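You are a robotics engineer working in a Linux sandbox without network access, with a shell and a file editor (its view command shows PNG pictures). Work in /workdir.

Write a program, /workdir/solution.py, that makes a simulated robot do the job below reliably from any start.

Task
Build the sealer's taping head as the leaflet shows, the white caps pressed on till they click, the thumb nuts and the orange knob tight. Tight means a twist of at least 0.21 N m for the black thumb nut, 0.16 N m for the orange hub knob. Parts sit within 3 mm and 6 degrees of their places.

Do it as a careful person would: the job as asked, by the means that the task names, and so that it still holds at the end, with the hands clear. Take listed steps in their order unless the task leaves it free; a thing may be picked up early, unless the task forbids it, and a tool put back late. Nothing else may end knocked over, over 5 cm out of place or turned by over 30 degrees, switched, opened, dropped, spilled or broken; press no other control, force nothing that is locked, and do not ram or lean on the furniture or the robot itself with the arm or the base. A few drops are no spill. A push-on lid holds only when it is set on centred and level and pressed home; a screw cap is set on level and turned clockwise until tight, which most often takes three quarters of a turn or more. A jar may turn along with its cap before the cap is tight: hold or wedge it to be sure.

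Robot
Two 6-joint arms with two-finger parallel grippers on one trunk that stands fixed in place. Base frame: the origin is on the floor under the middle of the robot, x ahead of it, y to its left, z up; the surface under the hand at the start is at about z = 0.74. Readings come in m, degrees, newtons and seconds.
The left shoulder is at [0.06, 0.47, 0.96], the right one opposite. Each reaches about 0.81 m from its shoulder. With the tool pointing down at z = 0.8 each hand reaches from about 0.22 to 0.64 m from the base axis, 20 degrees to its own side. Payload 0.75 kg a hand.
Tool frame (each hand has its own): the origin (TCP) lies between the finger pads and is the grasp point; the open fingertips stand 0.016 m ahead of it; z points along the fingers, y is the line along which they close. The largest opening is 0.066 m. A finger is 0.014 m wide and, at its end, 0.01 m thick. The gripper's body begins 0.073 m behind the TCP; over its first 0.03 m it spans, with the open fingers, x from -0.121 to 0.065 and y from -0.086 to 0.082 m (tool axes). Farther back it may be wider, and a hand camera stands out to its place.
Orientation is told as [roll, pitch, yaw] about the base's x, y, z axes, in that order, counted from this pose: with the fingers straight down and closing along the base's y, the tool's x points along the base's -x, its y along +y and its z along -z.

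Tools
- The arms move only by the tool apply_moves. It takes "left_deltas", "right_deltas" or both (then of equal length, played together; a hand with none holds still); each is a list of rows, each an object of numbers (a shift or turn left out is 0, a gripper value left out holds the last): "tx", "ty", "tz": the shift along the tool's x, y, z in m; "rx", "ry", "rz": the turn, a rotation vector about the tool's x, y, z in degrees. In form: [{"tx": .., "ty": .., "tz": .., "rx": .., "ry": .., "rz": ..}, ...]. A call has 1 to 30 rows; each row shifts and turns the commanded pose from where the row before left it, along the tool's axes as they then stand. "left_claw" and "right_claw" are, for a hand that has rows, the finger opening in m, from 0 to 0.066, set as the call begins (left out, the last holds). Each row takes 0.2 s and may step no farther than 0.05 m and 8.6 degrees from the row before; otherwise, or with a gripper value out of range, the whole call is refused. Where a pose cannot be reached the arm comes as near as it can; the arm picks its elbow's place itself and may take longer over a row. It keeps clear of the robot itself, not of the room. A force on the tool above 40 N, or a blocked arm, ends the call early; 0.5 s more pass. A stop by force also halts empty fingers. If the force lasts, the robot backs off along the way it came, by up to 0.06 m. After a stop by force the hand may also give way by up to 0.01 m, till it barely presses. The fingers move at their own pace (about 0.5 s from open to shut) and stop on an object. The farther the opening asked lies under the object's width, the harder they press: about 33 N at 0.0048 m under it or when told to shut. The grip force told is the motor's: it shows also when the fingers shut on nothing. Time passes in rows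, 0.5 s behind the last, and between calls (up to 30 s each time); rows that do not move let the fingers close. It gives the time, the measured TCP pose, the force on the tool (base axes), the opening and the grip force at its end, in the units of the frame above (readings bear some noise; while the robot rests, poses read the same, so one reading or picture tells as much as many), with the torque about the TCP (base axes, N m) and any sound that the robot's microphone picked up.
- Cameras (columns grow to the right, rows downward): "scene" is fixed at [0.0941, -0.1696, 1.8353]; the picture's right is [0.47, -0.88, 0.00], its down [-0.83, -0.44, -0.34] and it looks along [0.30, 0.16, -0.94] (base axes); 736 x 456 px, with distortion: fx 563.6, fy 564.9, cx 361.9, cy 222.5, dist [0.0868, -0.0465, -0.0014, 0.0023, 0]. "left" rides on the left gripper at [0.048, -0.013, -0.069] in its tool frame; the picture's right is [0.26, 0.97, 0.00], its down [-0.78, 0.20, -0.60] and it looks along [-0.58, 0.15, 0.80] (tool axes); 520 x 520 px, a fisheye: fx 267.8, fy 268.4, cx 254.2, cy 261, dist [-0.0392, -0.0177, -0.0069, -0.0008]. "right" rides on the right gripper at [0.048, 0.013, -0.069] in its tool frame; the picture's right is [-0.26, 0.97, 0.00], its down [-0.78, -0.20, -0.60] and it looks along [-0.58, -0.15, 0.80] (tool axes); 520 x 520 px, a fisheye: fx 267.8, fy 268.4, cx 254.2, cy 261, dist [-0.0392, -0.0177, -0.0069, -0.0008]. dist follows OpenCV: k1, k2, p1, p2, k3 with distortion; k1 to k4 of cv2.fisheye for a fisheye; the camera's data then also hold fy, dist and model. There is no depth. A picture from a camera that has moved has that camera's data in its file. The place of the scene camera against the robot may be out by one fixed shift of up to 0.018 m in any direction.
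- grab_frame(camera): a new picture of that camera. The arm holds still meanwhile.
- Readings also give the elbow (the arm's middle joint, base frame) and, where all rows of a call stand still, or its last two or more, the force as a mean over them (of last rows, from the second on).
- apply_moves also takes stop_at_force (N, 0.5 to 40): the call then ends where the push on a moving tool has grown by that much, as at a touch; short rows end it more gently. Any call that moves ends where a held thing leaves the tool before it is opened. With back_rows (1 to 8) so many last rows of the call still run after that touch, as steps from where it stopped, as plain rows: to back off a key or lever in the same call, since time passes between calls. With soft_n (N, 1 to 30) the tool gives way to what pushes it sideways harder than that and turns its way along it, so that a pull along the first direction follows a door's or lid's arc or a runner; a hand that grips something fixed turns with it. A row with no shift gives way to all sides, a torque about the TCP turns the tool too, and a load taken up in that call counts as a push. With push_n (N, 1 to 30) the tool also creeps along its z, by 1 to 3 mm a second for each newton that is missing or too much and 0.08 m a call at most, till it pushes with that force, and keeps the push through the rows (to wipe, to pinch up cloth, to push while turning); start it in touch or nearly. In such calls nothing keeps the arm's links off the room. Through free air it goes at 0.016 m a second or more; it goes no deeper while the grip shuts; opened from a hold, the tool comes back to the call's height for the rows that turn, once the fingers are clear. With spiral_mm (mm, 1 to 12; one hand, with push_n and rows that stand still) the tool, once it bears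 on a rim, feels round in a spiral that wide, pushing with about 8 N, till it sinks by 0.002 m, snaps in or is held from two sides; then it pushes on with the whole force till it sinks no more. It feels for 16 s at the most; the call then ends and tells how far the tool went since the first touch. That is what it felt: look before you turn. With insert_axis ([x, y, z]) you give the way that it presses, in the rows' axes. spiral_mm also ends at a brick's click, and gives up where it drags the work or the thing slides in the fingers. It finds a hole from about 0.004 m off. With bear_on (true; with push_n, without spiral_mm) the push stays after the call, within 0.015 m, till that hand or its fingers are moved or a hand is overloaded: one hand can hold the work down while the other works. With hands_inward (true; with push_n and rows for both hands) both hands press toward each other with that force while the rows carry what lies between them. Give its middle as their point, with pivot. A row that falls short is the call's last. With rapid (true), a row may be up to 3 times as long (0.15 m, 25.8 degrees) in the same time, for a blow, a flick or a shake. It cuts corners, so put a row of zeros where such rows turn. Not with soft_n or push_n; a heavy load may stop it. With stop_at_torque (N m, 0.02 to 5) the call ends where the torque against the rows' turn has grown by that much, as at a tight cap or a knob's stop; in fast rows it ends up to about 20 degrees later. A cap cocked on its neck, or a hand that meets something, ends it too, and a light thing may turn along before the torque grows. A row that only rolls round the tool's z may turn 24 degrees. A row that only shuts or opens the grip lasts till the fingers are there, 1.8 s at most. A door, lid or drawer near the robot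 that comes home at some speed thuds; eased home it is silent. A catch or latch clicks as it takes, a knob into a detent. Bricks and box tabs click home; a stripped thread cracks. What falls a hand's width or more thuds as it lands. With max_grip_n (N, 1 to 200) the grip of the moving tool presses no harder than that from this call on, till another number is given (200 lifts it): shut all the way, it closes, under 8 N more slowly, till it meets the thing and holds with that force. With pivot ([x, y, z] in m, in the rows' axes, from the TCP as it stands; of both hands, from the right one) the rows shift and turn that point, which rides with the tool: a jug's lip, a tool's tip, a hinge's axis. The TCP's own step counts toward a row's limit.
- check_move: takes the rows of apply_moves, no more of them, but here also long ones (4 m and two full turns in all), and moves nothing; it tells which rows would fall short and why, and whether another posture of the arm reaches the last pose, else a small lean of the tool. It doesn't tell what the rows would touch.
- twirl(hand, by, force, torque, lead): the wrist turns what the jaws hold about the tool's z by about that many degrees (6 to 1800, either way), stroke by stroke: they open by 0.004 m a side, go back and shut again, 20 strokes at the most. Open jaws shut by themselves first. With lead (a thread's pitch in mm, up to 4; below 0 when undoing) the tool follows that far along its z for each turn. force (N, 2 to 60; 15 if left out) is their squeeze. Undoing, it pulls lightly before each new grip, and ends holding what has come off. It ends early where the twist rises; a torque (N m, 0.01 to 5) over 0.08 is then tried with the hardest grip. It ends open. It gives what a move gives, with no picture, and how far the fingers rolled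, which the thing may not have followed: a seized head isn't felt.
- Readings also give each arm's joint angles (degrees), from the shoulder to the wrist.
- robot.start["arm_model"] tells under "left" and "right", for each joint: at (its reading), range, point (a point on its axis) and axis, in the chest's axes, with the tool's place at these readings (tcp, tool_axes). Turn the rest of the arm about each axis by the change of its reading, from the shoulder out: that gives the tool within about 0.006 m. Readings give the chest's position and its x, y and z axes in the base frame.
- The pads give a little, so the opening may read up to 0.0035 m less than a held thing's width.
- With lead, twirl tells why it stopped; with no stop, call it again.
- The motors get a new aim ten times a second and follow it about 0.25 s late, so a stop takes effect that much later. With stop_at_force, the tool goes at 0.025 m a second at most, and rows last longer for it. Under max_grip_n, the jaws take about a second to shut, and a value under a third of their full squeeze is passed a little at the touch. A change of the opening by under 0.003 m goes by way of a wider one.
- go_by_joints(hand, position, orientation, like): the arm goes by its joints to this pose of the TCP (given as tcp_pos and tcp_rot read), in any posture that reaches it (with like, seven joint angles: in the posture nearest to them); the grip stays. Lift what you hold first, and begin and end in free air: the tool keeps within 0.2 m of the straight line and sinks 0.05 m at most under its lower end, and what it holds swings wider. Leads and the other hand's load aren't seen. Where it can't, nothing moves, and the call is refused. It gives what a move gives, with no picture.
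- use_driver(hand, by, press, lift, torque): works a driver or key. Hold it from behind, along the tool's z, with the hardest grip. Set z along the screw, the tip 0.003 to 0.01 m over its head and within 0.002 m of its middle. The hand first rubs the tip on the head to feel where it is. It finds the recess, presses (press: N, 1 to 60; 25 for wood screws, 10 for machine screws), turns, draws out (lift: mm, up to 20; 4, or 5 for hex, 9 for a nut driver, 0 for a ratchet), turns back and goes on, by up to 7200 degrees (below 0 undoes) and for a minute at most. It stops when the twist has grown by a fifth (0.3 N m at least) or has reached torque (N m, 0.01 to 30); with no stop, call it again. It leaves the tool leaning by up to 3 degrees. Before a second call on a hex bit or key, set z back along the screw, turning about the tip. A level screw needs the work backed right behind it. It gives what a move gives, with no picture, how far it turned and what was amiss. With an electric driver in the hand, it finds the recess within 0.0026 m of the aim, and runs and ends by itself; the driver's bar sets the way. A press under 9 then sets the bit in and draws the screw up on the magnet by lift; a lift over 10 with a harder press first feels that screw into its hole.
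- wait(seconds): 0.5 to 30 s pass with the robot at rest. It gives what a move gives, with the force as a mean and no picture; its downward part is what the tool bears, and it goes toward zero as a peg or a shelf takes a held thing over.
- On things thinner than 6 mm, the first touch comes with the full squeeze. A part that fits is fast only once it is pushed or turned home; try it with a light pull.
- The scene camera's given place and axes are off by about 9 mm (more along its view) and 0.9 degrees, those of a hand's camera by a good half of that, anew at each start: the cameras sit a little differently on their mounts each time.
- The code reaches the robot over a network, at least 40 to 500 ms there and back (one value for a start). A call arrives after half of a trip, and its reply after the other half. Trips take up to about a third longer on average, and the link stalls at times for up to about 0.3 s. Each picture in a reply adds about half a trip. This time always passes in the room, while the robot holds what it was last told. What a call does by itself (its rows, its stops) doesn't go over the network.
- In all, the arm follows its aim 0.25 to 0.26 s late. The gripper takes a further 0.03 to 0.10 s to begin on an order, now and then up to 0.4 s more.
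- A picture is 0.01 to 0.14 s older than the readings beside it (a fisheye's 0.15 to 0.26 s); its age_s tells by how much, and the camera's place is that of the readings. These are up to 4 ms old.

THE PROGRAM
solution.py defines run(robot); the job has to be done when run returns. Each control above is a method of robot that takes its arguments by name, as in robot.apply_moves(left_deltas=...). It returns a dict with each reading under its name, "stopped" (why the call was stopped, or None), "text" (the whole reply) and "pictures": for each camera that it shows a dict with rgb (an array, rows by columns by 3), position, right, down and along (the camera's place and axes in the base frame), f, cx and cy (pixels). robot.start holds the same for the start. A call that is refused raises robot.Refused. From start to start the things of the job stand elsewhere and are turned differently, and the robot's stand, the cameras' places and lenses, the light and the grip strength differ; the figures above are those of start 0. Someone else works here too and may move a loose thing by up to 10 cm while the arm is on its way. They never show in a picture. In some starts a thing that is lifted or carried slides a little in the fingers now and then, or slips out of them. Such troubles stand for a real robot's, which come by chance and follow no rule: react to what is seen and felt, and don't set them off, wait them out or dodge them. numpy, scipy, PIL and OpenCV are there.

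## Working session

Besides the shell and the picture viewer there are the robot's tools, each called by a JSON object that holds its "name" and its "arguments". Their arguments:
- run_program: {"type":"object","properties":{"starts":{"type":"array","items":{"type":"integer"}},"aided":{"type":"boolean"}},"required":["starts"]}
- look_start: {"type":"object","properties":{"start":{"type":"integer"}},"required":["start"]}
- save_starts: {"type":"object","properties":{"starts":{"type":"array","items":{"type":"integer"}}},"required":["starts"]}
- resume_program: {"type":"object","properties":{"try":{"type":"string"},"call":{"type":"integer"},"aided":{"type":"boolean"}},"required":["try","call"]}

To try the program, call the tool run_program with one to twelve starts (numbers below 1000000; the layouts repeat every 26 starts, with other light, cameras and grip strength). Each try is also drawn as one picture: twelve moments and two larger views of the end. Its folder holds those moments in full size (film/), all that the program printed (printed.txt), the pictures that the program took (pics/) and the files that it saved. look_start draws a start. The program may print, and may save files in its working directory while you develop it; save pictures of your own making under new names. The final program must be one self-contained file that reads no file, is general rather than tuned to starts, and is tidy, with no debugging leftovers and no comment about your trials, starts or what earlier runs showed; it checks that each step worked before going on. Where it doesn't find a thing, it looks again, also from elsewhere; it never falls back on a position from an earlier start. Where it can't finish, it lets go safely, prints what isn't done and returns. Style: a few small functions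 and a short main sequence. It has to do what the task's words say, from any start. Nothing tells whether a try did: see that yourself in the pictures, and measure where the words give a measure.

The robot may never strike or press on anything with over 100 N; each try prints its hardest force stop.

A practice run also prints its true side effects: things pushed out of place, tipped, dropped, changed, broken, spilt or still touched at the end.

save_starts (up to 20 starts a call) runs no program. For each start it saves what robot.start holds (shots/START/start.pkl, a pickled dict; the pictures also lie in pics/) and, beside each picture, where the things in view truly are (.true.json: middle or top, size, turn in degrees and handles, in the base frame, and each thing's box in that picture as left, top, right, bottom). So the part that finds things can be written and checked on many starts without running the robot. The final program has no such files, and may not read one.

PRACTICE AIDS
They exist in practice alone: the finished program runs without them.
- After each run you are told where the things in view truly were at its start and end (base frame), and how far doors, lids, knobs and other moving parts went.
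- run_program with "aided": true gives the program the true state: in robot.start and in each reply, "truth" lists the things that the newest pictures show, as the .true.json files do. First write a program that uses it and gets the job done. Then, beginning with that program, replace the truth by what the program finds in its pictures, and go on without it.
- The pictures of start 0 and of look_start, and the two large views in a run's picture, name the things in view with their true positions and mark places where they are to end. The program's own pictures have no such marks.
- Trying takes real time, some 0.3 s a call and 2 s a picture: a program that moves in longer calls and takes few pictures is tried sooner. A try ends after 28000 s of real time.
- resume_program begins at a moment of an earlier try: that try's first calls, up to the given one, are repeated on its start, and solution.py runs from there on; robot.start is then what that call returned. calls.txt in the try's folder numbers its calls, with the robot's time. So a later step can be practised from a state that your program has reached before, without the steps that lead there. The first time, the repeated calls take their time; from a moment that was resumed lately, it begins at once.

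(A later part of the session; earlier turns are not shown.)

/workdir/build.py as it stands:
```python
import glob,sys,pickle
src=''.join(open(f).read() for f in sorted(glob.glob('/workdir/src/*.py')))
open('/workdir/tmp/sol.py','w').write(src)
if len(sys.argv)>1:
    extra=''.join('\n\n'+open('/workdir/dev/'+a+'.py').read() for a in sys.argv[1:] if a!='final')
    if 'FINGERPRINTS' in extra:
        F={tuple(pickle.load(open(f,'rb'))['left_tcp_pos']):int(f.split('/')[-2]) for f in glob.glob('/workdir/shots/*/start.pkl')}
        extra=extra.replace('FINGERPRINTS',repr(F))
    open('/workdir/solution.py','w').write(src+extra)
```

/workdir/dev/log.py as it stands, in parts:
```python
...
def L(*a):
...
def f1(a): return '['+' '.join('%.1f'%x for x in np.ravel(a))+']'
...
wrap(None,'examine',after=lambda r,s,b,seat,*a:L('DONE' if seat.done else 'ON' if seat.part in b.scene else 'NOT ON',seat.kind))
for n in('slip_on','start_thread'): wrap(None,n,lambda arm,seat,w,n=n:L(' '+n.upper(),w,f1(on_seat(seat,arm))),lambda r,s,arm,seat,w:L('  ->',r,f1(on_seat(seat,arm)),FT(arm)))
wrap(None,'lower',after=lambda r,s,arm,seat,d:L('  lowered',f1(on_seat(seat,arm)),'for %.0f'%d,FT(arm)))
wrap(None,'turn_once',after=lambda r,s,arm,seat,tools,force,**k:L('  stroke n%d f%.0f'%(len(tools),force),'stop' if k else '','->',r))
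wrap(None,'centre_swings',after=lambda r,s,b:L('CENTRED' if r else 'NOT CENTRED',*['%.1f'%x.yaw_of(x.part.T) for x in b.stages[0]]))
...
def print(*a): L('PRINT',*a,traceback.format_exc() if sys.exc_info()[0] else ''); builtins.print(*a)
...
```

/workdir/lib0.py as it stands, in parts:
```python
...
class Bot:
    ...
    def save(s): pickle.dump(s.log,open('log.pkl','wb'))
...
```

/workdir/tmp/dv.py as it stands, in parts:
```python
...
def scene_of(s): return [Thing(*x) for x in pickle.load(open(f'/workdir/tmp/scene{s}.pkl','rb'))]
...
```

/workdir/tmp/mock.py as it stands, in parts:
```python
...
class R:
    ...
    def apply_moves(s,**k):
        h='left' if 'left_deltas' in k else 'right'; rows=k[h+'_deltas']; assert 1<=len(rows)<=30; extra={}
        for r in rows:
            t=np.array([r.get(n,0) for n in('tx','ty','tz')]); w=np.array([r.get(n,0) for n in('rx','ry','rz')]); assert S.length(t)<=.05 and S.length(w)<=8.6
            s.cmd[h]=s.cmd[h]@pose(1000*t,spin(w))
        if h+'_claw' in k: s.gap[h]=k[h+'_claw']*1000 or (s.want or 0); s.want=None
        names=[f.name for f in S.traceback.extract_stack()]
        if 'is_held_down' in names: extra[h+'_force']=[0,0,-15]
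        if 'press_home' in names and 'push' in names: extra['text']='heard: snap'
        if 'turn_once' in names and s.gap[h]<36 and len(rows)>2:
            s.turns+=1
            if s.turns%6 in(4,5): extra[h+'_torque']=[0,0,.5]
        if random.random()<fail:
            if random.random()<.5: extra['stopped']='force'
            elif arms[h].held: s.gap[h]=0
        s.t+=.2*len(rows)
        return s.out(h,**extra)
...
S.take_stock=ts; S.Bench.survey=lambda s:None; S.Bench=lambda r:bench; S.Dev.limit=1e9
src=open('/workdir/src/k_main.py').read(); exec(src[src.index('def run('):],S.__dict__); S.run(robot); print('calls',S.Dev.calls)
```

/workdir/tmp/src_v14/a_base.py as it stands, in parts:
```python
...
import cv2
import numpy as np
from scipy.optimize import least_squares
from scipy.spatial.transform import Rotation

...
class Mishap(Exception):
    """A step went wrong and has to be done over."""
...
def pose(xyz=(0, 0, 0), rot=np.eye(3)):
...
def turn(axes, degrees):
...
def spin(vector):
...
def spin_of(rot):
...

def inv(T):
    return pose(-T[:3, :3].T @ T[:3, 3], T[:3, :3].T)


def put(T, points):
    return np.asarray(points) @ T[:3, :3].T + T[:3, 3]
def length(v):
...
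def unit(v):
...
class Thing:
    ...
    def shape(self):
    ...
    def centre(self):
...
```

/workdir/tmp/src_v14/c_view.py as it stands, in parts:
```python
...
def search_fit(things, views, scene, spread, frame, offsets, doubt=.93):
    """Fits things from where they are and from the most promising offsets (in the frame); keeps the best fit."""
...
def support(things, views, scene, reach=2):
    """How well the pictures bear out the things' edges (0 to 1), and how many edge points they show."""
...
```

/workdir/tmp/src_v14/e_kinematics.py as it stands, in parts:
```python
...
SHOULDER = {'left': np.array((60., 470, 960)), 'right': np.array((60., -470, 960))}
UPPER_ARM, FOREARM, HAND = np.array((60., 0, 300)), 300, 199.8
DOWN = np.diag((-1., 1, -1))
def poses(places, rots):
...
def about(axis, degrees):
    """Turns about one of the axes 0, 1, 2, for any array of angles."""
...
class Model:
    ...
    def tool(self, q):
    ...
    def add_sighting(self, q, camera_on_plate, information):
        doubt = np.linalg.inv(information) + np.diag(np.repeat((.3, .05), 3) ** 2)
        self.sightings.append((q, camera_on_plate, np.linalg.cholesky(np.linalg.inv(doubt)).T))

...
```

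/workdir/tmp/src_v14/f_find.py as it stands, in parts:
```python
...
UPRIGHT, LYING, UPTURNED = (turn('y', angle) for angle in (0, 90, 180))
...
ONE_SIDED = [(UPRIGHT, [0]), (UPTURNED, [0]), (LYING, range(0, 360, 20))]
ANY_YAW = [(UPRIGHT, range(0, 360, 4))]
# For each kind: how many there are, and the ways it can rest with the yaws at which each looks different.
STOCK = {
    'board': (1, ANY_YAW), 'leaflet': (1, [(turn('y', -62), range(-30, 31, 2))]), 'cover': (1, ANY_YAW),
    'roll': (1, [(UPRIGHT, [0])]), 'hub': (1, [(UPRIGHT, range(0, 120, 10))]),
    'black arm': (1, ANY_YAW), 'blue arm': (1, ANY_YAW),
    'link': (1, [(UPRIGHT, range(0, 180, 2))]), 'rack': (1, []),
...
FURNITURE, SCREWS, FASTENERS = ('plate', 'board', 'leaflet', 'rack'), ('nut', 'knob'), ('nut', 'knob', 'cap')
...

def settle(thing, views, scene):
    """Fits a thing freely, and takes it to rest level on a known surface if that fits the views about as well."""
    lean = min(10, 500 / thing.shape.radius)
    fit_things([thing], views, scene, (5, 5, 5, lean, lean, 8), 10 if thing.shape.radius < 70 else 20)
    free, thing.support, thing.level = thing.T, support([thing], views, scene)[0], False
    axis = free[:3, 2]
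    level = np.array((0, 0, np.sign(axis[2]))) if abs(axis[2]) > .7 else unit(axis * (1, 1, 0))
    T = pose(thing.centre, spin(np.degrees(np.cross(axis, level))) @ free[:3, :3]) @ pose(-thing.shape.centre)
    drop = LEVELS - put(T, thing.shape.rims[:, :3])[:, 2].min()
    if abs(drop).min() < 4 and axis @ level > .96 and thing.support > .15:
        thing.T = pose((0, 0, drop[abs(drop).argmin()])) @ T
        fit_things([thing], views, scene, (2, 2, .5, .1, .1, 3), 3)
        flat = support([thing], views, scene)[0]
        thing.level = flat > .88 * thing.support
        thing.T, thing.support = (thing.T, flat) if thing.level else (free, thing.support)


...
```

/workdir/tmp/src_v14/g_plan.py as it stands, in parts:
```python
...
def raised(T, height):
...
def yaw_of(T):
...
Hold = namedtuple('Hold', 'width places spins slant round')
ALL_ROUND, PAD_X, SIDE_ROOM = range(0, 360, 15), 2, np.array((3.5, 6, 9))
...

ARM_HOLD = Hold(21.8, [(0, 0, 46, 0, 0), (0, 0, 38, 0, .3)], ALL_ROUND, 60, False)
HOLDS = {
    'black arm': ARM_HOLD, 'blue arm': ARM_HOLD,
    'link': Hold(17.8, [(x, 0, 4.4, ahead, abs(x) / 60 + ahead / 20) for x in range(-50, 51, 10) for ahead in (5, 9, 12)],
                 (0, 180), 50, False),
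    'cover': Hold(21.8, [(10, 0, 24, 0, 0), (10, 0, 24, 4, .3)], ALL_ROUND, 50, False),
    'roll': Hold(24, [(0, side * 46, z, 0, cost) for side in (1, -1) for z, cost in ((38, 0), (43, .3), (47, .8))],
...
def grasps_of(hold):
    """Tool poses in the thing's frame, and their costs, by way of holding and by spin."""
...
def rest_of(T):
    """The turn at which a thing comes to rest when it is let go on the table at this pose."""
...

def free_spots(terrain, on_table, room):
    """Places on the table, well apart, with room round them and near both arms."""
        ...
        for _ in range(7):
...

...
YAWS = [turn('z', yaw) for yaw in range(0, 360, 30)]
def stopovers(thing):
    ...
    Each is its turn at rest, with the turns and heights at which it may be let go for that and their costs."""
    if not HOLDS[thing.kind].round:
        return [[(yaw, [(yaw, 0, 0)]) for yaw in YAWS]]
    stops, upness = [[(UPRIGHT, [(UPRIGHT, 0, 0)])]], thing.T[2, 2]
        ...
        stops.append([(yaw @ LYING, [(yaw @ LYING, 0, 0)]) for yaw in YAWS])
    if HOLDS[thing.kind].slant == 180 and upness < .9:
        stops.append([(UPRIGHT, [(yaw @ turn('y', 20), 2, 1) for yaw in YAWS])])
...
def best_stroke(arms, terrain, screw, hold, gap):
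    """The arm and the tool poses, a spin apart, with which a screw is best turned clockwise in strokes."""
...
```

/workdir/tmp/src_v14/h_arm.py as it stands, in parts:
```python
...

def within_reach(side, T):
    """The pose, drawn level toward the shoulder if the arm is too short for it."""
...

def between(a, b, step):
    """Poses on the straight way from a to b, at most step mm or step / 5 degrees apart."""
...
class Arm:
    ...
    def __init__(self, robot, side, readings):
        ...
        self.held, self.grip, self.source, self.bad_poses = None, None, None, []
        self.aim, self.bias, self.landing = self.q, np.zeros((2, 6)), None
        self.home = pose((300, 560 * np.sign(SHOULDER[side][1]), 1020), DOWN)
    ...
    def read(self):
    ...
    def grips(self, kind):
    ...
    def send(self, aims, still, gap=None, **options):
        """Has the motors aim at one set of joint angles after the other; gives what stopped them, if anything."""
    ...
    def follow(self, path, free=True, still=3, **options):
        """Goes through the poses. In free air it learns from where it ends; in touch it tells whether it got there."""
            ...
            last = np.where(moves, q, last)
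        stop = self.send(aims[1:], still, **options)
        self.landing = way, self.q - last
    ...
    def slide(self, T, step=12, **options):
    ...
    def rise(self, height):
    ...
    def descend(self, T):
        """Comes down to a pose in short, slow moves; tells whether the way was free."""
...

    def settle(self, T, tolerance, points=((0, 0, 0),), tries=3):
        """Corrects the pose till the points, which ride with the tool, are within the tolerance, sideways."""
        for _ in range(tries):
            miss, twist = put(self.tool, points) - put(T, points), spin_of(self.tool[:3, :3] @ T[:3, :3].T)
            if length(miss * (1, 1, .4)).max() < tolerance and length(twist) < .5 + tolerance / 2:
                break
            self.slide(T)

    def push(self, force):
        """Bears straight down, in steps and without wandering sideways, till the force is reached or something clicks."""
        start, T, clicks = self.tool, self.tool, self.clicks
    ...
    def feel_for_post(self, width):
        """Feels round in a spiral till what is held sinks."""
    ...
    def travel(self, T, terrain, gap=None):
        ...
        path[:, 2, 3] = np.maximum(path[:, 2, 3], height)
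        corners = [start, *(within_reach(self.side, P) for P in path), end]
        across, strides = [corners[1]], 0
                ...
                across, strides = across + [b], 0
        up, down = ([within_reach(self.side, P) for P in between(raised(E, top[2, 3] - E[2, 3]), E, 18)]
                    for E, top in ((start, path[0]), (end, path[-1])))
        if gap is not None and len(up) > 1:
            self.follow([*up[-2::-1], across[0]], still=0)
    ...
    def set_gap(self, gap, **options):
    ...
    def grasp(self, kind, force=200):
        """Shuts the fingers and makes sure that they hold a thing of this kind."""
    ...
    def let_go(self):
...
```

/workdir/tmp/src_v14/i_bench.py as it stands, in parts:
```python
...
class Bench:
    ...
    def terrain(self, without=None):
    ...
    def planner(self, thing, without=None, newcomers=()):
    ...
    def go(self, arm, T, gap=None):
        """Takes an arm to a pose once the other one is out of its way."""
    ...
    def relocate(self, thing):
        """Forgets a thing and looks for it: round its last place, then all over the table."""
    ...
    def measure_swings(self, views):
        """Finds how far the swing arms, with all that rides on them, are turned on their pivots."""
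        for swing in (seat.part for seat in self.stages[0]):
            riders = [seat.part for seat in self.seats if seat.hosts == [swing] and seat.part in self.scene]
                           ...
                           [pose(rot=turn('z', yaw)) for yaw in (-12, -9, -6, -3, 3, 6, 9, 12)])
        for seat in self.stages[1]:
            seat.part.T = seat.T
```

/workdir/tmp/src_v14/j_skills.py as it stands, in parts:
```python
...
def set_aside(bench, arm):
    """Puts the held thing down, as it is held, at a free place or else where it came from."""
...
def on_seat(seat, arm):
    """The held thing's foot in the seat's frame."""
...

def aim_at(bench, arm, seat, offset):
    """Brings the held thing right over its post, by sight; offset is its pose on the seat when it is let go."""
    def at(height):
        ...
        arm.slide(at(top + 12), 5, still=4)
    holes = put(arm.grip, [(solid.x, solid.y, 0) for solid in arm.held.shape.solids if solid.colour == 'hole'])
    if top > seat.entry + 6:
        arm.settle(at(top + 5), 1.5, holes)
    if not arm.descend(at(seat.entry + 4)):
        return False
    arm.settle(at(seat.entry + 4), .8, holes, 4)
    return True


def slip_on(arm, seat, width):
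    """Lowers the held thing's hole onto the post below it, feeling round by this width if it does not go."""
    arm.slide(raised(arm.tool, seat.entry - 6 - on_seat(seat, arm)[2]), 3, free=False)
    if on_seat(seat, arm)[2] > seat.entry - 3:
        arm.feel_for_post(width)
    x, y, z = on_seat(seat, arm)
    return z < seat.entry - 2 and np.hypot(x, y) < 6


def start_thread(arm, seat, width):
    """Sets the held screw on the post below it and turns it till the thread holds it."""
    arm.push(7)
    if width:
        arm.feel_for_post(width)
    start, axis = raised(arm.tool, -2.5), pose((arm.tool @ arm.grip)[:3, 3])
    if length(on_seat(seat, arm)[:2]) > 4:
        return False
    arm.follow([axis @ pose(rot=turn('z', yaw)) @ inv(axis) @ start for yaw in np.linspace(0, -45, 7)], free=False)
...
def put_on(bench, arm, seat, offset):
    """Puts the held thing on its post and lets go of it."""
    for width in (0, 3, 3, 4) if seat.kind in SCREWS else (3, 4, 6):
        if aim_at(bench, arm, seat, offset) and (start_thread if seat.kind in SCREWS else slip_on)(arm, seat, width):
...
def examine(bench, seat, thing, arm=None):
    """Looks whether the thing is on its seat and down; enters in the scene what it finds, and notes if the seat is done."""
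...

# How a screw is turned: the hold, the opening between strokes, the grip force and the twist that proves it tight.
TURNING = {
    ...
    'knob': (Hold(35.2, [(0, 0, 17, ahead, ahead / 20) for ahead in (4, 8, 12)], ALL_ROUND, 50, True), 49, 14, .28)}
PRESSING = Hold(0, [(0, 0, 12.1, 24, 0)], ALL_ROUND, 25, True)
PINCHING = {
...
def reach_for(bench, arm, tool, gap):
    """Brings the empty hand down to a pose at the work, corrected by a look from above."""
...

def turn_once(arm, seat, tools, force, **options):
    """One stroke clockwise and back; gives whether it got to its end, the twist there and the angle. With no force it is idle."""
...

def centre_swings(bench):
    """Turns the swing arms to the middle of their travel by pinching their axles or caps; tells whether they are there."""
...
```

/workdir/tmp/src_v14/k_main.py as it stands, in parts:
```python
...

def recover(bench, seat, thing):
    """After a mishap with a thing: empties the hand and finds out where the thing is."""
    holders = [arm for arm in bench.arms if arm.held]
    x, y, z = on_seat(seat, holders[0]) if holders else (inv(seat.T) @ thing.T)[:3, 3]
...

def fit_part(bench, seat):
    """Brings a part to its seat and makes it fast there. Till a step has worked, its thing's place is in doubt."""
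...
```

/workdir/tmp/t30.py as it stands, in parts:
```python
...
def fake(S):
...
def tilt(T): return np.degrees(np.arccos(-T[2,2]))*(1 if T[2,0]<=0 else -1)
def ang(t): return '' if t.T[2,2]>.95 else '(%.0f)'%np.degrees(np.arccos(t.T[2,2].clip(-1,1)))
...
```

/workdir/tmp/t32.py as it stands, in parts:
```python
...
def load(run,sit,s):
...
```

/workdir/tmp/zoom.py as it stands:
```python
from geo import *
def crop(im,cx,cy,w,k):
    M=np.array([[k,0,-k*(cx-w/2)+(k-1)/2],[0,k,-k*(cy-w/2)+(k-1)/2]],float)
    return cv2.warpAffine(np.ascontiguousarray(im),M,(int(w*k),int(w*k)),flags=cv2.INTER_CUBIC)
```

```bash
cd /workdir; grep -ho "stopped in row.*" runs/01[56]*/log.txt | sed 's/[0-9.]\+/N/g; s/left\|right/H/g' | cut -c1-150 | sort | uniq -c | sort -rn | head; cat tmp/dv.py | head -40; grep -n "strain\|rest_of" src/*.py | cut -c1-140
```

```text
     21 stopped in row N (H hand): the force on the tool passed its limit at N N (the readings are from after the stop); the commanded pose is now the measure
     20 stopped in row N (H hand): the held thing H the tool
     20 stopped in row N (H hand): the force on the tool passed its limit at N N
     11 stopped in row N (H hand): it sank and bears again, or is held from two sides
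      8 stopped in row N (H hand): the torque grew by the amount asked
      1 stopped in row N (H hand): the arm was blocked; the commanded pose is now the measured one < follow < travel < park < go < visit < centre_swings
      1 stopped in row N (H hand): the arm was blocked
from sol import *
from geo import log,start,sheet,truth
from zoom import crop
import pickle,sys,time
np.set_printoptions(precision=2,suppress=True,linewidth=200)
R0=np.diag([-1.,1,-1])
from models0 import NAMES
def tcp(st,h): return pose(1000*np.array(st[h+'_tcp_pos']),turn('xyz',st[h+'_tcp_rot'])@R0)
_m={}
def mounts(s,h):
    if (s,h) not in _m:
        st=start(s); v=View(st['pictures'][h]); told=inv(tcp(st,h))@v.T; _m[s,h]=told,true_mount(v,told,66)
    return _m[s,h]
def mkview(l,s):
    h=l['cam']; told,m=mounts(s,h); v=View(l['pic']); v.read=v.T@inv(told); v.T=v.read@m; v.mount=m; v.hand=h; v.q=l['st'][h+'_joint angles']
    blank_hand(v,v.read,l['st'][h+'_finger_gap']*1000); return v
def overlay(v,things,scene,k=1.5,dim=True):
    im=(255*(np.clip(v.rgb,0,255)/255.)**.8*(np.where(v.clear,1,.6)[...,None] if dim else 1)).astype(np.uint8); im=cv2.resize(im,None,fx=k,fy=k,interpolation=cv2.INTER_CUBIC)
    for t in things:
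        f=trace(v,*visible_edges(v,t,scene),2)
        if not len(f.points): continue
        w=match(f,np.zeros(len(f.points)),2)[1]
        for u,wi in zip(v.pixels(f.points),w): cv2.circle(im,tuple(np.rint(((u+.5)*k-.5)*16).astype(int)),9,(0,255,255) if wi>.25 else (255,0,255),-1,cv2.LINE_AA,4)
    return im[::-1,::-1]
def truth_things(s,SH):
    out=[]
    for t in truth(s%26):
        n=NAMES[t['name']].replace('_',' ')
        if t['tilt']>1: continue
        sh=SH[n]; P=sh.rims[:,:3]; c=(P.min(0)+P.max(0))/2
        if n in('hub','knob'): c[:2]=0
        R=turn('z',t['yaw']+(90 if n=='cover' else 0)); p=1000*np.array(t['centre'])-R@c; p[2]=1000*t['foot_top_z'][0]
        th=Thing(n,pose(p,R)); th.shape=sh; out.append(th)
    return out
def coarse_cam(v,things,scene,sig=(10,10,10,2,2,2),rng=np.random.default_rng(0)):
    E=[]
    for t in things:
        p,n,c,o=visible_edges(v,t,scene); k=np.flatnonzero(o&~np.isin(c,('steel','hole','bush','core','grey')))
        k=k[np.linspace(0,len(k)-1,min(len(k),int(8+t.shape.radius/4))).astype(int)]; E.append((p[k],n[k],c[k]))
    p,n,c=map(np.concatenate,zip(*E)); x=np.zeros(6); C=np.diag(np.square(sig)).astype(float); e=v.eye.copy()
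src/g_plan.py:120:def strain(arm, tools):
src/g_plan.py:141:            costs[possible] += weight * strain(arm, raised(tools[possible], height))
src/g_plan.py:162:def rest_of(T):
src/g_plan.py:280:        rests = [(UPRIGHT, 0)] * self.hold.round + [(yaw @ rest_of(self.thing.T), 1) for yaw in YAWS]
src/j_skills.py:43:    thing.T, thing.level = resting(thing.kind, thing.centre[:2], rest_of(thing.T)), True
src/j_skills.py:51:    targets = [resting(thing.kind, spot, yaw @ rest_of(thing.T)) for spot in bench.spots(thing) for yaw in YAWS]
```

```bash
cd /workdir; cat > tmp/ed1.py <<'E'
import re
def sub(f,a,b,n=1):
    p='/workdir/src/'+f; s=open(p).read(); assert s.count(a)>=1,(f,a); assert n!=1 or s.count(a)==1,(f,a,s.count(a)); open(p,'w').write(s.replace(a,b))
def between(f,a,b,new):
    p='/workdir/src/'+f; s=open(p).read(); i=s.index(a); j=s.index(b,i); open(p,'w').write(s[:i]+new+s[j:])
E
cat > tmp/ed2.py <<'E'
from ed1 import *
sub('a_base.py','''def inv(T):
    return pose(-T[:3, :3].T @ T[:3, 3], T[:3, :3].T)


''','')
sub('a_base.py','import numpy as np\n','import numpy as np\nfrom numpy.linalg import inv\n')
sub('e_kinematics.py','np.linalg.inv(','inv(',0)
# arms on their sides
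sub('f_find.py','''ANY_YAW = [(UPRIGHT, range(0, 360, 4))]
''','''ANY_YAW = [(UPRIGHT, range(0, 360, 4))]
SWING = ANY_YAW + [(turn('x', side), range(0, 360, 6)) for side in (90, -90)]
''')
sub('f_find.py',"'black arm': (1, ANY_YAW), 'blue arm': (1, ANY_YAW),","'black arm': (1, SWING), 'blue arm': (1, SWING),")
sub('f_find.py','''def settle(thing, views, scene):''','''def levelled(T):
    """The nearest turn at which the pose's z axis is upright or level."""
    twist = np.cross(T[:3, 2], unit(T[:3, 2] * ((0, 0, 1) if abs(T[2, 2]) > .7 else (1, 1, 0))))
    return spin(np.degrees(np.arcsin(length(twist))) * unit(twist)) @ T[:3, :3]


def settle(thing, views, scene):''')
sub('f_find.py','''    axis = free[:3, 2]
    level = np.array((0, 0, np.sign(axis[2]))) if abs(axis[2]) > .7 else unit(axis * (1, 1, 0))
    T = pose(thing.centre, spin(np.degrees(np.cross(axis, level))) @ free[:3, :3]) @ pose(-thing.shape.centre)
''','''    T = pose(thing.centre, levelled(free)) @ pose(-thing.shape.centre)
''')
sub('f_find.py','axis @ level > .96','free[:3, 2] @ T[:3, 2] > .96')
between('g_plan.py','def rest_of(T):','def free_spots','')
sub('g_plan.py','rest_of(','levelled(')
sub('j_skills.py','rest_of(','levelled(',0)
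sub('g_plan.py','''ARM_HOLD = Hold(21.8, [(0, 0, 46, 0, 0), (0, 0, 38, 0, .3)], ALL_ROUND, 60, False)''',
'''ARM_HOLD = Hold(21.8, [(0, 0, 46, 0, 0), (0, 0, 38, 0, .3), (0, 0, 44, 9, .8)], ALL_ROUND, 90, False)''')
between('g_plan.py','''    if not HOLDS[thing.kind].round:
        return [[(yaw''','''    if HOLDS[thing.kind].slant == 180''','''    hold, upness = HOLDS[thing.kind], thing.T[2, 2]
    stops = [[(yaw, [(yaw, 0, 0)]) for yaw in YAWS[:1 if hold.round else None]]]
    if 60 < hold.slant < 180 and abs(upness) < .9:
        lying = LYING if hold.round else levelled(thing.T)
        stops.append([(yaw @ lying, [(yaw @ lying, 0, 0)]) for yaw in YAWS])
''')
sub('g_plan.py','if HOLDS[thing.kind].slant == 180','if hold.slant == 180')
# reach
between('h_arm.py','def within_reach','def between','''def stretch(side, T):
    """From the shoulder to the wrist."""
    return put(T, (0, 0, -HAND)) - SHOULDER[side]


def within_reach(side, T, reach=595):
    """The pose, drawn level toward the shoulder if the arm would stretch beyond the reach for it."""
    wrist = stretch(side, T)
    excess = length(wrist[:2]) - np.sqrt(reach ** 2 - wrist[2] ** 2)
    return pose((*-max(excess, 0) * unit(wrist[:2]), 0)) @ T


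''')
sub('h_arm.py','*(within_reach(self.side, P) for P in path), end]','*(within_reach(self.side, P, 580) for P in path), end]')
sub('h_arm.py','''        up, down = ([within_reach(self.side, P) for P in between(raised(E, top[2, 3] - E[2, 3]), E, 18)]
                    for E, top in ((start, path[0]), (end, path[-1])))
''','''        up, down = ([within_reach(self.side, P, max(length(stretch(self.side, E)) + 2, 580))
                     for P in between(raised(E, top[2, 3] - E[2, 3]), E, 18)] for E, top in ((start, path[0]), (end, path[-1])))
''')
between('h_arm.py','    def settle(','    def push(','''    def settle(self, T, tolerance, points=((0, 0, 0),), tries=3):
        """Corrects the pose till the points, which ride with the tool, are within the tolerance; the height may be a little off."""
        for _ in range(tries):
            goal = raised(T, np.clip((self.tool - T)[2, 3], -2, 2.5))
            miss, twist = put(self.tool, points) - put(goal, points), spin_of(self.tool[:3, :3] @ T[:3, :3].T)
            if length(miss).max() < tolerance and length(twist) < .5 + tolerance / 2:
                break
            self.slide(pose((0, 0, (goal - T)[2, 3] * (abs(miss[:, 2]).max() < tolerance))) @ T)

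''')
sub('h_arm.py','self.aim, self.bias, self.landing = self.q, np.zeros((2, 6)), None','self.aim, self.bias, self.landing, self.stop = self.q, np.zeros((2, 6)), None, None')
sub('h_arm.py','        stop = self.send(aims[1:], still, **options)','        stop = self.stop = self.send(aims[1:], still, **options)')
# swings
between('i_bench.py','        for swing in (seat.part for seat in self.stages[0]):','        for seat in self.stages[1]:','''        for pivot, swing in ((seat, seat.part) for seat in self.stages[0]):
            riders = [seat.part for seat in self.seats if seat.hosts == [swing] and seat.part in self.scene]
            if swing in self.scene and support([swing, *riders], views, self.scene)[1] > 40:
                search_fit([swing, *riders], views, self.scene, (.4, .4, .02, .01, .01, 3), swing.T,
                           [pose(rot=turn('z', yaw)) for yaw in (-12, -9, -6, -3, 3, 6, 9, 12)])
                play = (swing.T - pivot.T)[:2, 3]
                swing.T = pivot.T @ pose(rot=turn('z', pivot.yaw_of(swing.T)))
                swing.T[:2, 3] += unit(play) * min(length(play), .9)
''')
# insertion
between('j_skills.py','''    holes = put(arm.grip, [(solid.x''','''    arm.push(7)''','''    if top > seat.entry + 6:
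        line_up(arm, at(top + 5), 1.5)
    return at(seat.entry + 4) if arm.descend(at(seat.entry + 4)) else None


def slip_on(arm, seat, above, width):
    """Lowers the held thing's hole onto the post below it; after a few tries, feels round by this width."""
    for again in range(3):
        if again:
            arm.rise(6)
        line_up(arm, above, .8)
        arm.slide(raised(arm.tool, seat.entry - 6 - on_seat(seat, arm)[2]), 3, free=False)
        if on_seat(seat, arm)[2] < seat.entry - 3:
            break
    else:
        if width:
            arm.feel_for_post(width)
    x, y, z = on_seat(seat, arm)
    return z < seat.entry - 2 and np.hypot(x, y) < 6


def start_thread(arm, seat, above, width):
    """Sets the held screw on the post below it and turns it till the thread holds it."""
    line_up(arm, above, .8)
''')
sub('j_skills.py','''def aim_at(bench, arm, seat, offset):
    """Brings the held thing right over its post, by sight; offset is its pose on the seat when it is let go."""''','''def line_up(arm, tool, tolerance):
    """Corrects the hand's pose till the held thing's holes are in place."""
    holes = [(solid.x, solid.y, 0) for solid in arm.held.shape.solids if solid.colour == 'hole']
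    arm.settle(tool, tolerance, put(arm.grip, holes), 5)


def aim_at(bench, arm, seat, offset):
    """Brings the held thing over its post, by sight, and gives the tool's pose for that if the way was free.

    The offset is the thing's pose on the seat when it is let go."""''')
between('j_skills.py','    for width in (0, 3, 3, 4) if','            break','''    for width in (0, 3, 3, 4) if seat.kind in SCREWS else (0, 0, 2) if seat.kind == 'cap' else (3, 4, 6):
        above = aim_at(bench, arm, seat, offset)
        if above is not None and (start_thread if seat.kind in SCREWS else slip_on)(arm, seat, above, width):
''')
# tightening
between('j_skills.py','# How a screw is turned','PRESSING =','''# How a screw is turned: the hold, the opening between strokes and the twist (N m) that makes it tight.
TURNING = {
    'nut': (Hold(27.2, [(0, 0, 14, ahead, cost) for ahead, cost in ((8, 0), (11, .3), (14, .9))], ALL_ROUND, 45, True), 37, .21),
    'knob': (Hold(35.2, [(0, 0, 17, ahead, ahead / 20) for ahead in (4, 8, 12)], ALL_ROUND, 50, True), 49, .16)}
''')
between('j_skills.py','def turn_once(','def centre_swings','''def turn_once(arm, seat, tools, limit=None):
    """One stroke clockwise and back, idle unless a limit of the twist is given. Gives the twist read at its end.

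    That is infinite if the limit was reached or the screw forced the fingers off."""
    opening, axis = TURNING[seat.kind][1], put(inv(tools[0]), [put(seat.T, (0, 0, 12))])
    if limit:
        arm.grasp(seat.kind, 26)
    try:
        arm.follow(tools[1:], free=False, still=2, **{'stop_at_torque': limit} if limit else {})
        twist = np.inf if any(reason in (arm.stop or '') for reason in ('torque', 'left the tool')) else arm.twist
    finally:
        arm.set_gap(opening)
    reached = np.argmax((tools[:, :3, :3] * arm.tool[:3, :3]).sum((1, 2)))
    arm.follow(tools[reached::-1])
    arm.settle(tools[0], 1.2, axis)
    return twist


def tighten(bench, seat):
    """Turns a screw in strokes till it has stood up to more than the twist asked for three times."""
    hold, opening, needed = TURNING[seat.kind]
    arm, tools = best_stroke(bench.arms, bench.terrain(seat.part), seat.part, hold, opening)
    reach_for(bench, arm, tools[0], opening)
    idle, proofs = turn_once(arm, seat, tools[:4]), 0
    for _ in range(10 + 12 * len(ALL_ROUND) // (len(tools) - 1)):
        twist = turn_once(arm, seat, tools[:4] if proofs else tools, needed + .02) - idle
        proofs = proofs + 1 if twist > needed + .03 else max(proofs - 1, 0)
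        if proofs == 3:
            seat.done = True
            return arm
    raise Mishap(f'the {seat.kind} does not get tight')


''')
sub('k_main.py','''def recover(bench, seat, thing):''','''def recover(bench, seat, thing):''')
between('k_main.py','''    holders = [arm for arm in bench.arms if arm.held]''','def fit_part','''    arm = next((arm for arm in bench.arms if arm.held), None)
    x, y, z = on_seat(seat, arm) if arm else (inv(seat.T) @ thing.T)[:3, 3]
    at_seat = thing.kind == seat.kind and np.hypot(x, y) < 8
    if arm and arm.grips(thing.kind) and not (at_seat and z < seat.entry + 2):
        set_aside(bench, arm)
        return
    if arm:
        arm.let_go()
    if at_seat:
        examine(bench, seat, thing)
    else:
        bench.relocate(thing)


''')
E
cd tmp && python3 ed2.py && cd .. && sed -i 's/rest_of/levelled/g' tmp/t30.py tmp/mock.py && python3 - <<'E'
p='/workdir/dev/log.py'; s=open(p).read()
s=s.replace("lambda arm,seat,w,n=n:","lambda arm,seat,ab,w,n=n:").replace("lambda r,s,arm,seat,w:L('  ->'","lambda r,s,arm,seat,ab,w:L('  ->'")
s=s.replace("lambda r,s,arm,seat,tools,force,**k:L('  stroke n%d f%.0f'%(len(tools),force),'stop' if k else '','->',r))","lambda r,s,arm,seat,tools,limit=None:L('  stroke n%d'%len(tools),limit,'->',r))\nwrap(None,'line_up',after=lambda r,s,arm,T,tol:L('  lined',tol,f1((arm.tool@arm.grip-T@arm.grip)[:3,3])))")
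open(p,'w').write(s)
E
python3 build.py log; python3 tmp/mock.py 015_start5 2>&1 | tail -5; cd tmp; timeout 500 python3 t30.py 20 6
```

```text
Not finished: the nut could not be fitted: the nut does not get tight. Not fitted: nut, nut, nut, hub, roll, knob.
calls 2036
20 [381.  -1.] 94s  | black arm l0.0[0>0] | blue arm <brass>r0.2[0>0] r0.0[0>0] {pinch l t0} {pinch r t0} | link l0.5[-10>-10] | red r0.1[-10>-10] | black r0.0[0>0] | cap r1.4[-5>-5] {l t0} | cap <tube>r0.0[-0>0] <tube>l0.0[0>0] <brass>r0.2[0>0] <brass>r0.2[0>0] <nut>r2.2[10>10] <nut>r2.9[10>10] <hub>r0.5[15>15] {r t0} {pinch l t0} {pinch r t0} 51s | white r1.0[-20>-20] | brass r0.1[-10>-10] | white (90)r5.4[35>-55] | tube l0.0[0>nan] | tube r0.0[-0>0] | tube r2.3[35>35] | cover <nut>r1.0[10>10] l0.0[5>5] | nut r2.6[40>40] {l 195 t0} | nut r0.2[0>0] {r 195 t0} | nut r0.2[0>0] {l 195 t0} | hub NONE | roll l2.5[30>30] | knob r0.7[25>25] {r 120 t35} {pinch l t0} {pinch r t0}
6 [479.   0.] 137s  | black arm l0.0[0>0] | blue arm l5.9[-15>-15] l3.6[-40>-40] {pinch l t0} {pinch r t0} | link l1.1[-10>-10] | red r0.3[15>15] | black (108)r1.3[37>-35] | cap r1.1[15>15] {l t0} | cap r0.5[-0>0] {r t0} {pinch l t0} {pinch r t0} | white r2.3[40>40] | brass r0.8[25>25] | white r4.3[40>40] | tube r2.0[-0>0] l0.0[-5>-5] 14s | tube r0.0[-5>-5] | tube r6.2[55>55] | cover l0.5[20>20] | nut r4.1[20>20] l1.2[20>20] {l 195 t5} 67s | nut (90)r2.7[35>-55] {r 195 t5} 14s | nut (180)r14.7[-30>50] (90)r5.1[nan>-10] (90)r2.6[40>-50] {l 135 t15} 23s | hub r2.8[40>40] | roll l6.9[50>50] | knob r2.8[40>40] {r 60 t50} {pinch l t0} {pinch r t0}/workdir/tmp/t30.py:13: RuntimeWarning: invalid value encountered in arccos
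  def tilt(T): return np.degrees(np.arccos(-T[2,2]))*(1 if T[2,0]<=0 else -1)
```

```bash
cd /workdir; sed -i 's/s.turns%6 in(4,5)/s.turns%6 in(3,4,5)/' tmp/mock.py; cat > tmp/t42.py <<'E'
from t30 import *
S=scene_of(20); b=fake(S)
for t in S: print(t.kind,t.centre.round(),ang(t),t.level,round(t.support,2), t.T[:3,2].round(2))
cap=[t for t in S if t.kind=='cap' and t.T[2,2]<.9][0]
p=b.planner(cap); print(p.effort)
for src,c,o in p.sources:
    print(np.isfinite(c).sum((1,2)))
    k=np.argwhere(np.isfinite(c))
    for a,w,sp in k[::max(1,len(k)//15)]: print(a,w,sp,c[a,w,sp].round(1),tilt(src@p.grasps[w,sp]).round(),p.grasps[w,sp][:3,2].round(2))
E
cd tmp; python3 t42.py; grep -n "def scene_of" -A12 dv.py; python3 -c "
import json
for t in json.load(open('/workdir/shots/20/pics/000_scene.true.json')) if 0 else []: print(t)"; ls /workdir/shots/20 /workdir/shots/20/pics
```

```text
plate [432.  -1. 786.]  False 0 [0. 0. 1.]
board [ 431. -326.  754.]  False 0 [-0. -0.  1.]
leaflet [736.  -6. 875.] (60) False 0 [-0.87 -0.07  0.49]
cover [408. 466. 774.]  False 0 [0. 0. 1.]
roll [541.  71. 764.]  False 0 [0. 0. 1.]
hub [ 572. -143.  773.]  False 0 [-0.  0.  1.]
black arm [407. 209. 772.]  False 0 [-0. -0.  1.]
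blue arm [267.  39. 773.]  False 0 [-0. -0.  1.]
link [431. 330. 761.]  False 0 [ 0. -0.  1.]
rack [439. 400. 749.]  False 0 [-0.  0.  1.]
red roller [ 272. -509.  765.]  False 0 [-0. -0.  1.]
black roller [ 435. -524.  764.]  False 0 [-0.  0.  1.]
brass roller [306. -77. 767.]  False 0 [-0. -0.  1.]
knob [ 417. -422.  760.]  False 0 [-0.  0.  1.]
white roller [ 299. -190.  752.] (90) False 0 [0.92 0.4  0.  ]
white roller [ 259. -448.  767.]  False 0 [0. 0. 1.]
nut [ 281. -318.  758.]  False 0 [-0. -0.  1.]
nut [ 330. -231.  758.]  False 0 [-0. -0.  1.]
nut [ 427. -312.  758.]  False 0 [-0. -0.  1.]
cap [ 450. -215.  749.] (90) False 0 [-0.4   0.92  0.  ]
cap [ 253. -185.  746.]  False 0 [ 0. -0.  1.]
tube [ 482. -166.  770.]  False 0 [-0. -0.  1.]
tube [ 305. -452.  770.]  False 0 [0. 0. 1.]
tube [ 742. -305.  770.]  False 0 [-0. -0.  1.]
inf
[0 0]
84:def scene_of(s): return [Thing(*x) for x in pickle.load(open(f'/workdir/tmp/scene{s}.pkl','rb'))]
85-def zoomed(v,t,scene=None,w=None,size=240,gamma=.7):
86-    u=v.pixels(t.centre); w=w or 2.8*t.shape.radius*268/length(t.centre-v.eye); k=size/w
87-    im=crop((255*(v.rgb.clip(0,255)/255)**gamma).astype(np.uint8),u[0],u[1],w,k); im=cv2.resize(im,(size,size))
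88-    if scene is not None:
89-        f=trace(v,*visible_edges(v,t,scene),2)
90-        if len(f.points):
91-            for p,wi in zip(v.pixels(f.points),match(f,np.zeros(len(f.points)),2)[1]): cv2.circle(im,tuple(np.rint(((p-u+w/2)*k+(k-1)/2)*16).astype(int)),14,(0,255,255) if wi>.25 else (255,0,255),-1,cv2.LINE_AA,4)
92-    return im[::-1,::-1]
/workdir/shots/20:
pics
start.pkl

/workdir/shots/20/pics:
000_left.json
000_left.png
000_left.true.json
000_right.json
000_right.png
000_right.true.json
000_scene.json
000_scene.png
000_scene.true.json
```

```bash
cd /workdir; cat > tmp/t42.py <<'E'
from t30 import *
S=scene_of(20); b=fake(S)
cap=[t for t in S if t.kind=='cap' and t.T[2,2]<.9][0]; bd=S[1]
print(yaw_of(bd.T),bd.T[:3,3],put(inv(bd.T),cap.centre),(inv(bd.T)@cap.T)[:3,2], put(inv(bd.T)@cap.T,cap.shape.rims[:,:3]).min(0), put(inv(bd.T)@cap.T,cap.shape.rims[:,:3]).max(0))
import json
for f in ('scene','right'):
  J=json.load(open('/workdir/shots/20/pics/000_%s.true.json'%f))
  for t in (J if isinstance(J,list) else J.get('things',J)):
    if 'cap' in str(t)[:60]: print(f,t)
from PIL import Image
im=Image.open('/workdir/shots/20/pics/000_right.png'); im.resize((1040,1040),Image.BICUBIC).rotate(180).save('m0.png')
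E
cd tmp; python3 t42.py
```

```text
-0.060157698424896745 [ 430.86 -325.66  739.96] [ 18.76 110.82   8.83] [-0.4   0.92 -0.  ] [  8.2  101.71  -0.06] [ 29.32 119.93  17.73]
scene {'name': 'axle cap', 'centre': [0.252, -0.184, 0.747], 'size': [0.018, 0.018, 0.014], 'yaw': 39.0, 'tilt': 0, 'foot_top_z': [0.74, 0.754], 'box': [405, 318, 412, 325]}
scene {'name': 'axle cap', 'centre': [0.448, -0.214, 0.749], 'size': [0.018, 0.018, 0.014], 'yaw': -159.0, 'tilt': 88, 'foot_top_z': [0.736, 0.761], 'box': [437, 246, 444, 254]}
right {'name': 'axle cap', 'centre': [0.252, -0.184, 0.747], 'size': [0.018, 0.018, 0.014], 'yaw': 39.0, 'tilt': 0, 'foot_top_z': [0.74, 0.754], 'box': [213, 100, 227, 113]}
right {'name': 'axle cap', 'centre': [0.448, -0.214, 0.749], 'size': [0.018, 0.018, 0.014], 'yaw': -159.0, 'tilt': 88, 'foot_top_z': [0.736, 0.761], 'box': [224, 211, 235, 223]}
```

View /workdir/tmp/m0.png

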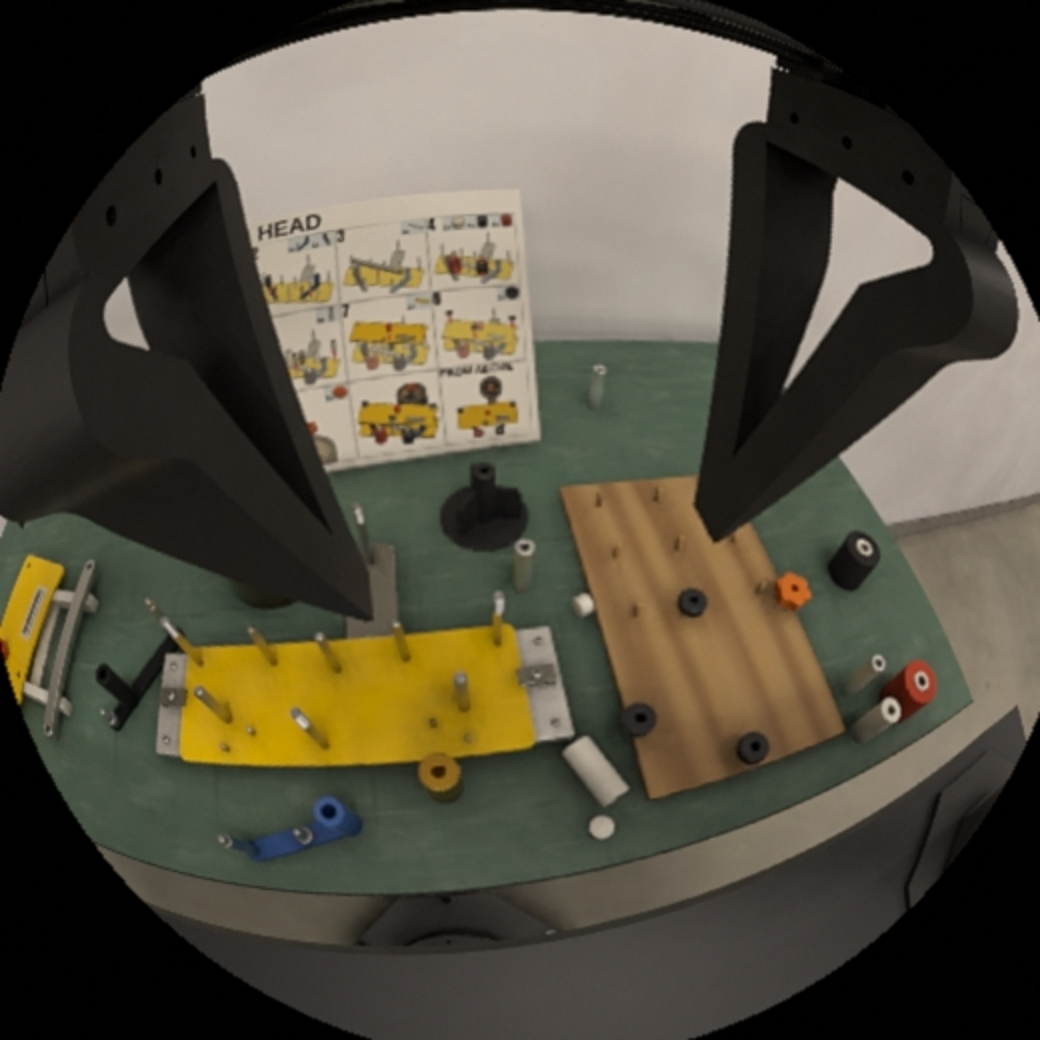

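```bash
cd /workdir; cat > tmp/ed3.py <<'E'
from ed1 import *
between('g_plan.py','def grasps_of(hold):','LIMITS =','''def grasps_of(hold):
    """Tool poses in the thing's frame, and their costs, by way of holding and by spin.

    A small thing on its side may also be pinched askew, to get it out of a tight place."""
    spins, ways = poses((0, 0, 0), about(2, hold.spins)), []
    leans = [(slant, 0) for slant in range(-hold.slant, hold.slant + 1, 5)]
    leans += [(slant, skew) for slant in (-100, -90, -80, 80, 90, 100) for skew in (20, -20) if hold.slant == 180]
    for *place, ahead, cost in hold.places:
        for slant, skew in leans:
            tool = pose((0, 0, 0), turn('y', -slant) @ DOWN @ turn('z', skew)) @ pose((-PAD_X, 0, -ahead))
            ways.append((spins @ pose(place) @ tool if hold.round else pose(place) @ spins @ tool,
                         np.full(len(spins), cost + abs(skew) / 4)))
    return tuple(map(np.array, zip(*ways)))


''')
E
cd tmp; python3 ed3.py; cd ..; python3 build.py log; cd tmp; sed -i 's/np.arccos(-T\[2,2\]))/np.arccos(np.clip(-T[2,2],-1,1)))/' t30.py; (timeout 500 python3 t30.py 20 &  cd ..; python3 tmp/mock.py 015_start5 2>&1 | tail -5; wait)
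```

```text
The taping head is built.
calls 755
20 [381.  -1.] 113s  | black arm l0.0[0>0] | blue arm <brass>r0.2[0>0] r0.0[0>0] {pinch l t0} {pinch r t0} | link l0.5[-10>-10] | red r0.1[-10>-10] | black r0.0[0>0] | cap r1.4[-5>-5] {l t0} | cap <brass>r0.0[-5>-5] (90)r12.9[-0>-0] (90)r3.8[-30>60] {r t0} {pinch l t0} {pinch r t0} 69s | white r1.0[-20>-20] | brass l0.3[-5>-5] | white (90)r6.8[25>-65] | tube r2.2[40>40] | tube r0.0[-0>0] | tube r2.3[35>35] | cover l0.0[5>5] | nut r2.4[40>40] {l 195 t0} | nut r0.2[0>0] {r 195 t0} | nut r0.2[0>0] {l 195 t0} | hub <roll>l0.2[10>10] r0.5[20>20] | roll l2.5[30>30] | knob r0.7[25>25] {r 120 t35} {pinch l t0} {pinch r t0}
```

```bash
cd /workdir; python3 build.py log; df -h . | tail -1; du -sh runs
```

```text
/dev/vda        252G  3.6G   78G   5% /
1.8G	runs
```

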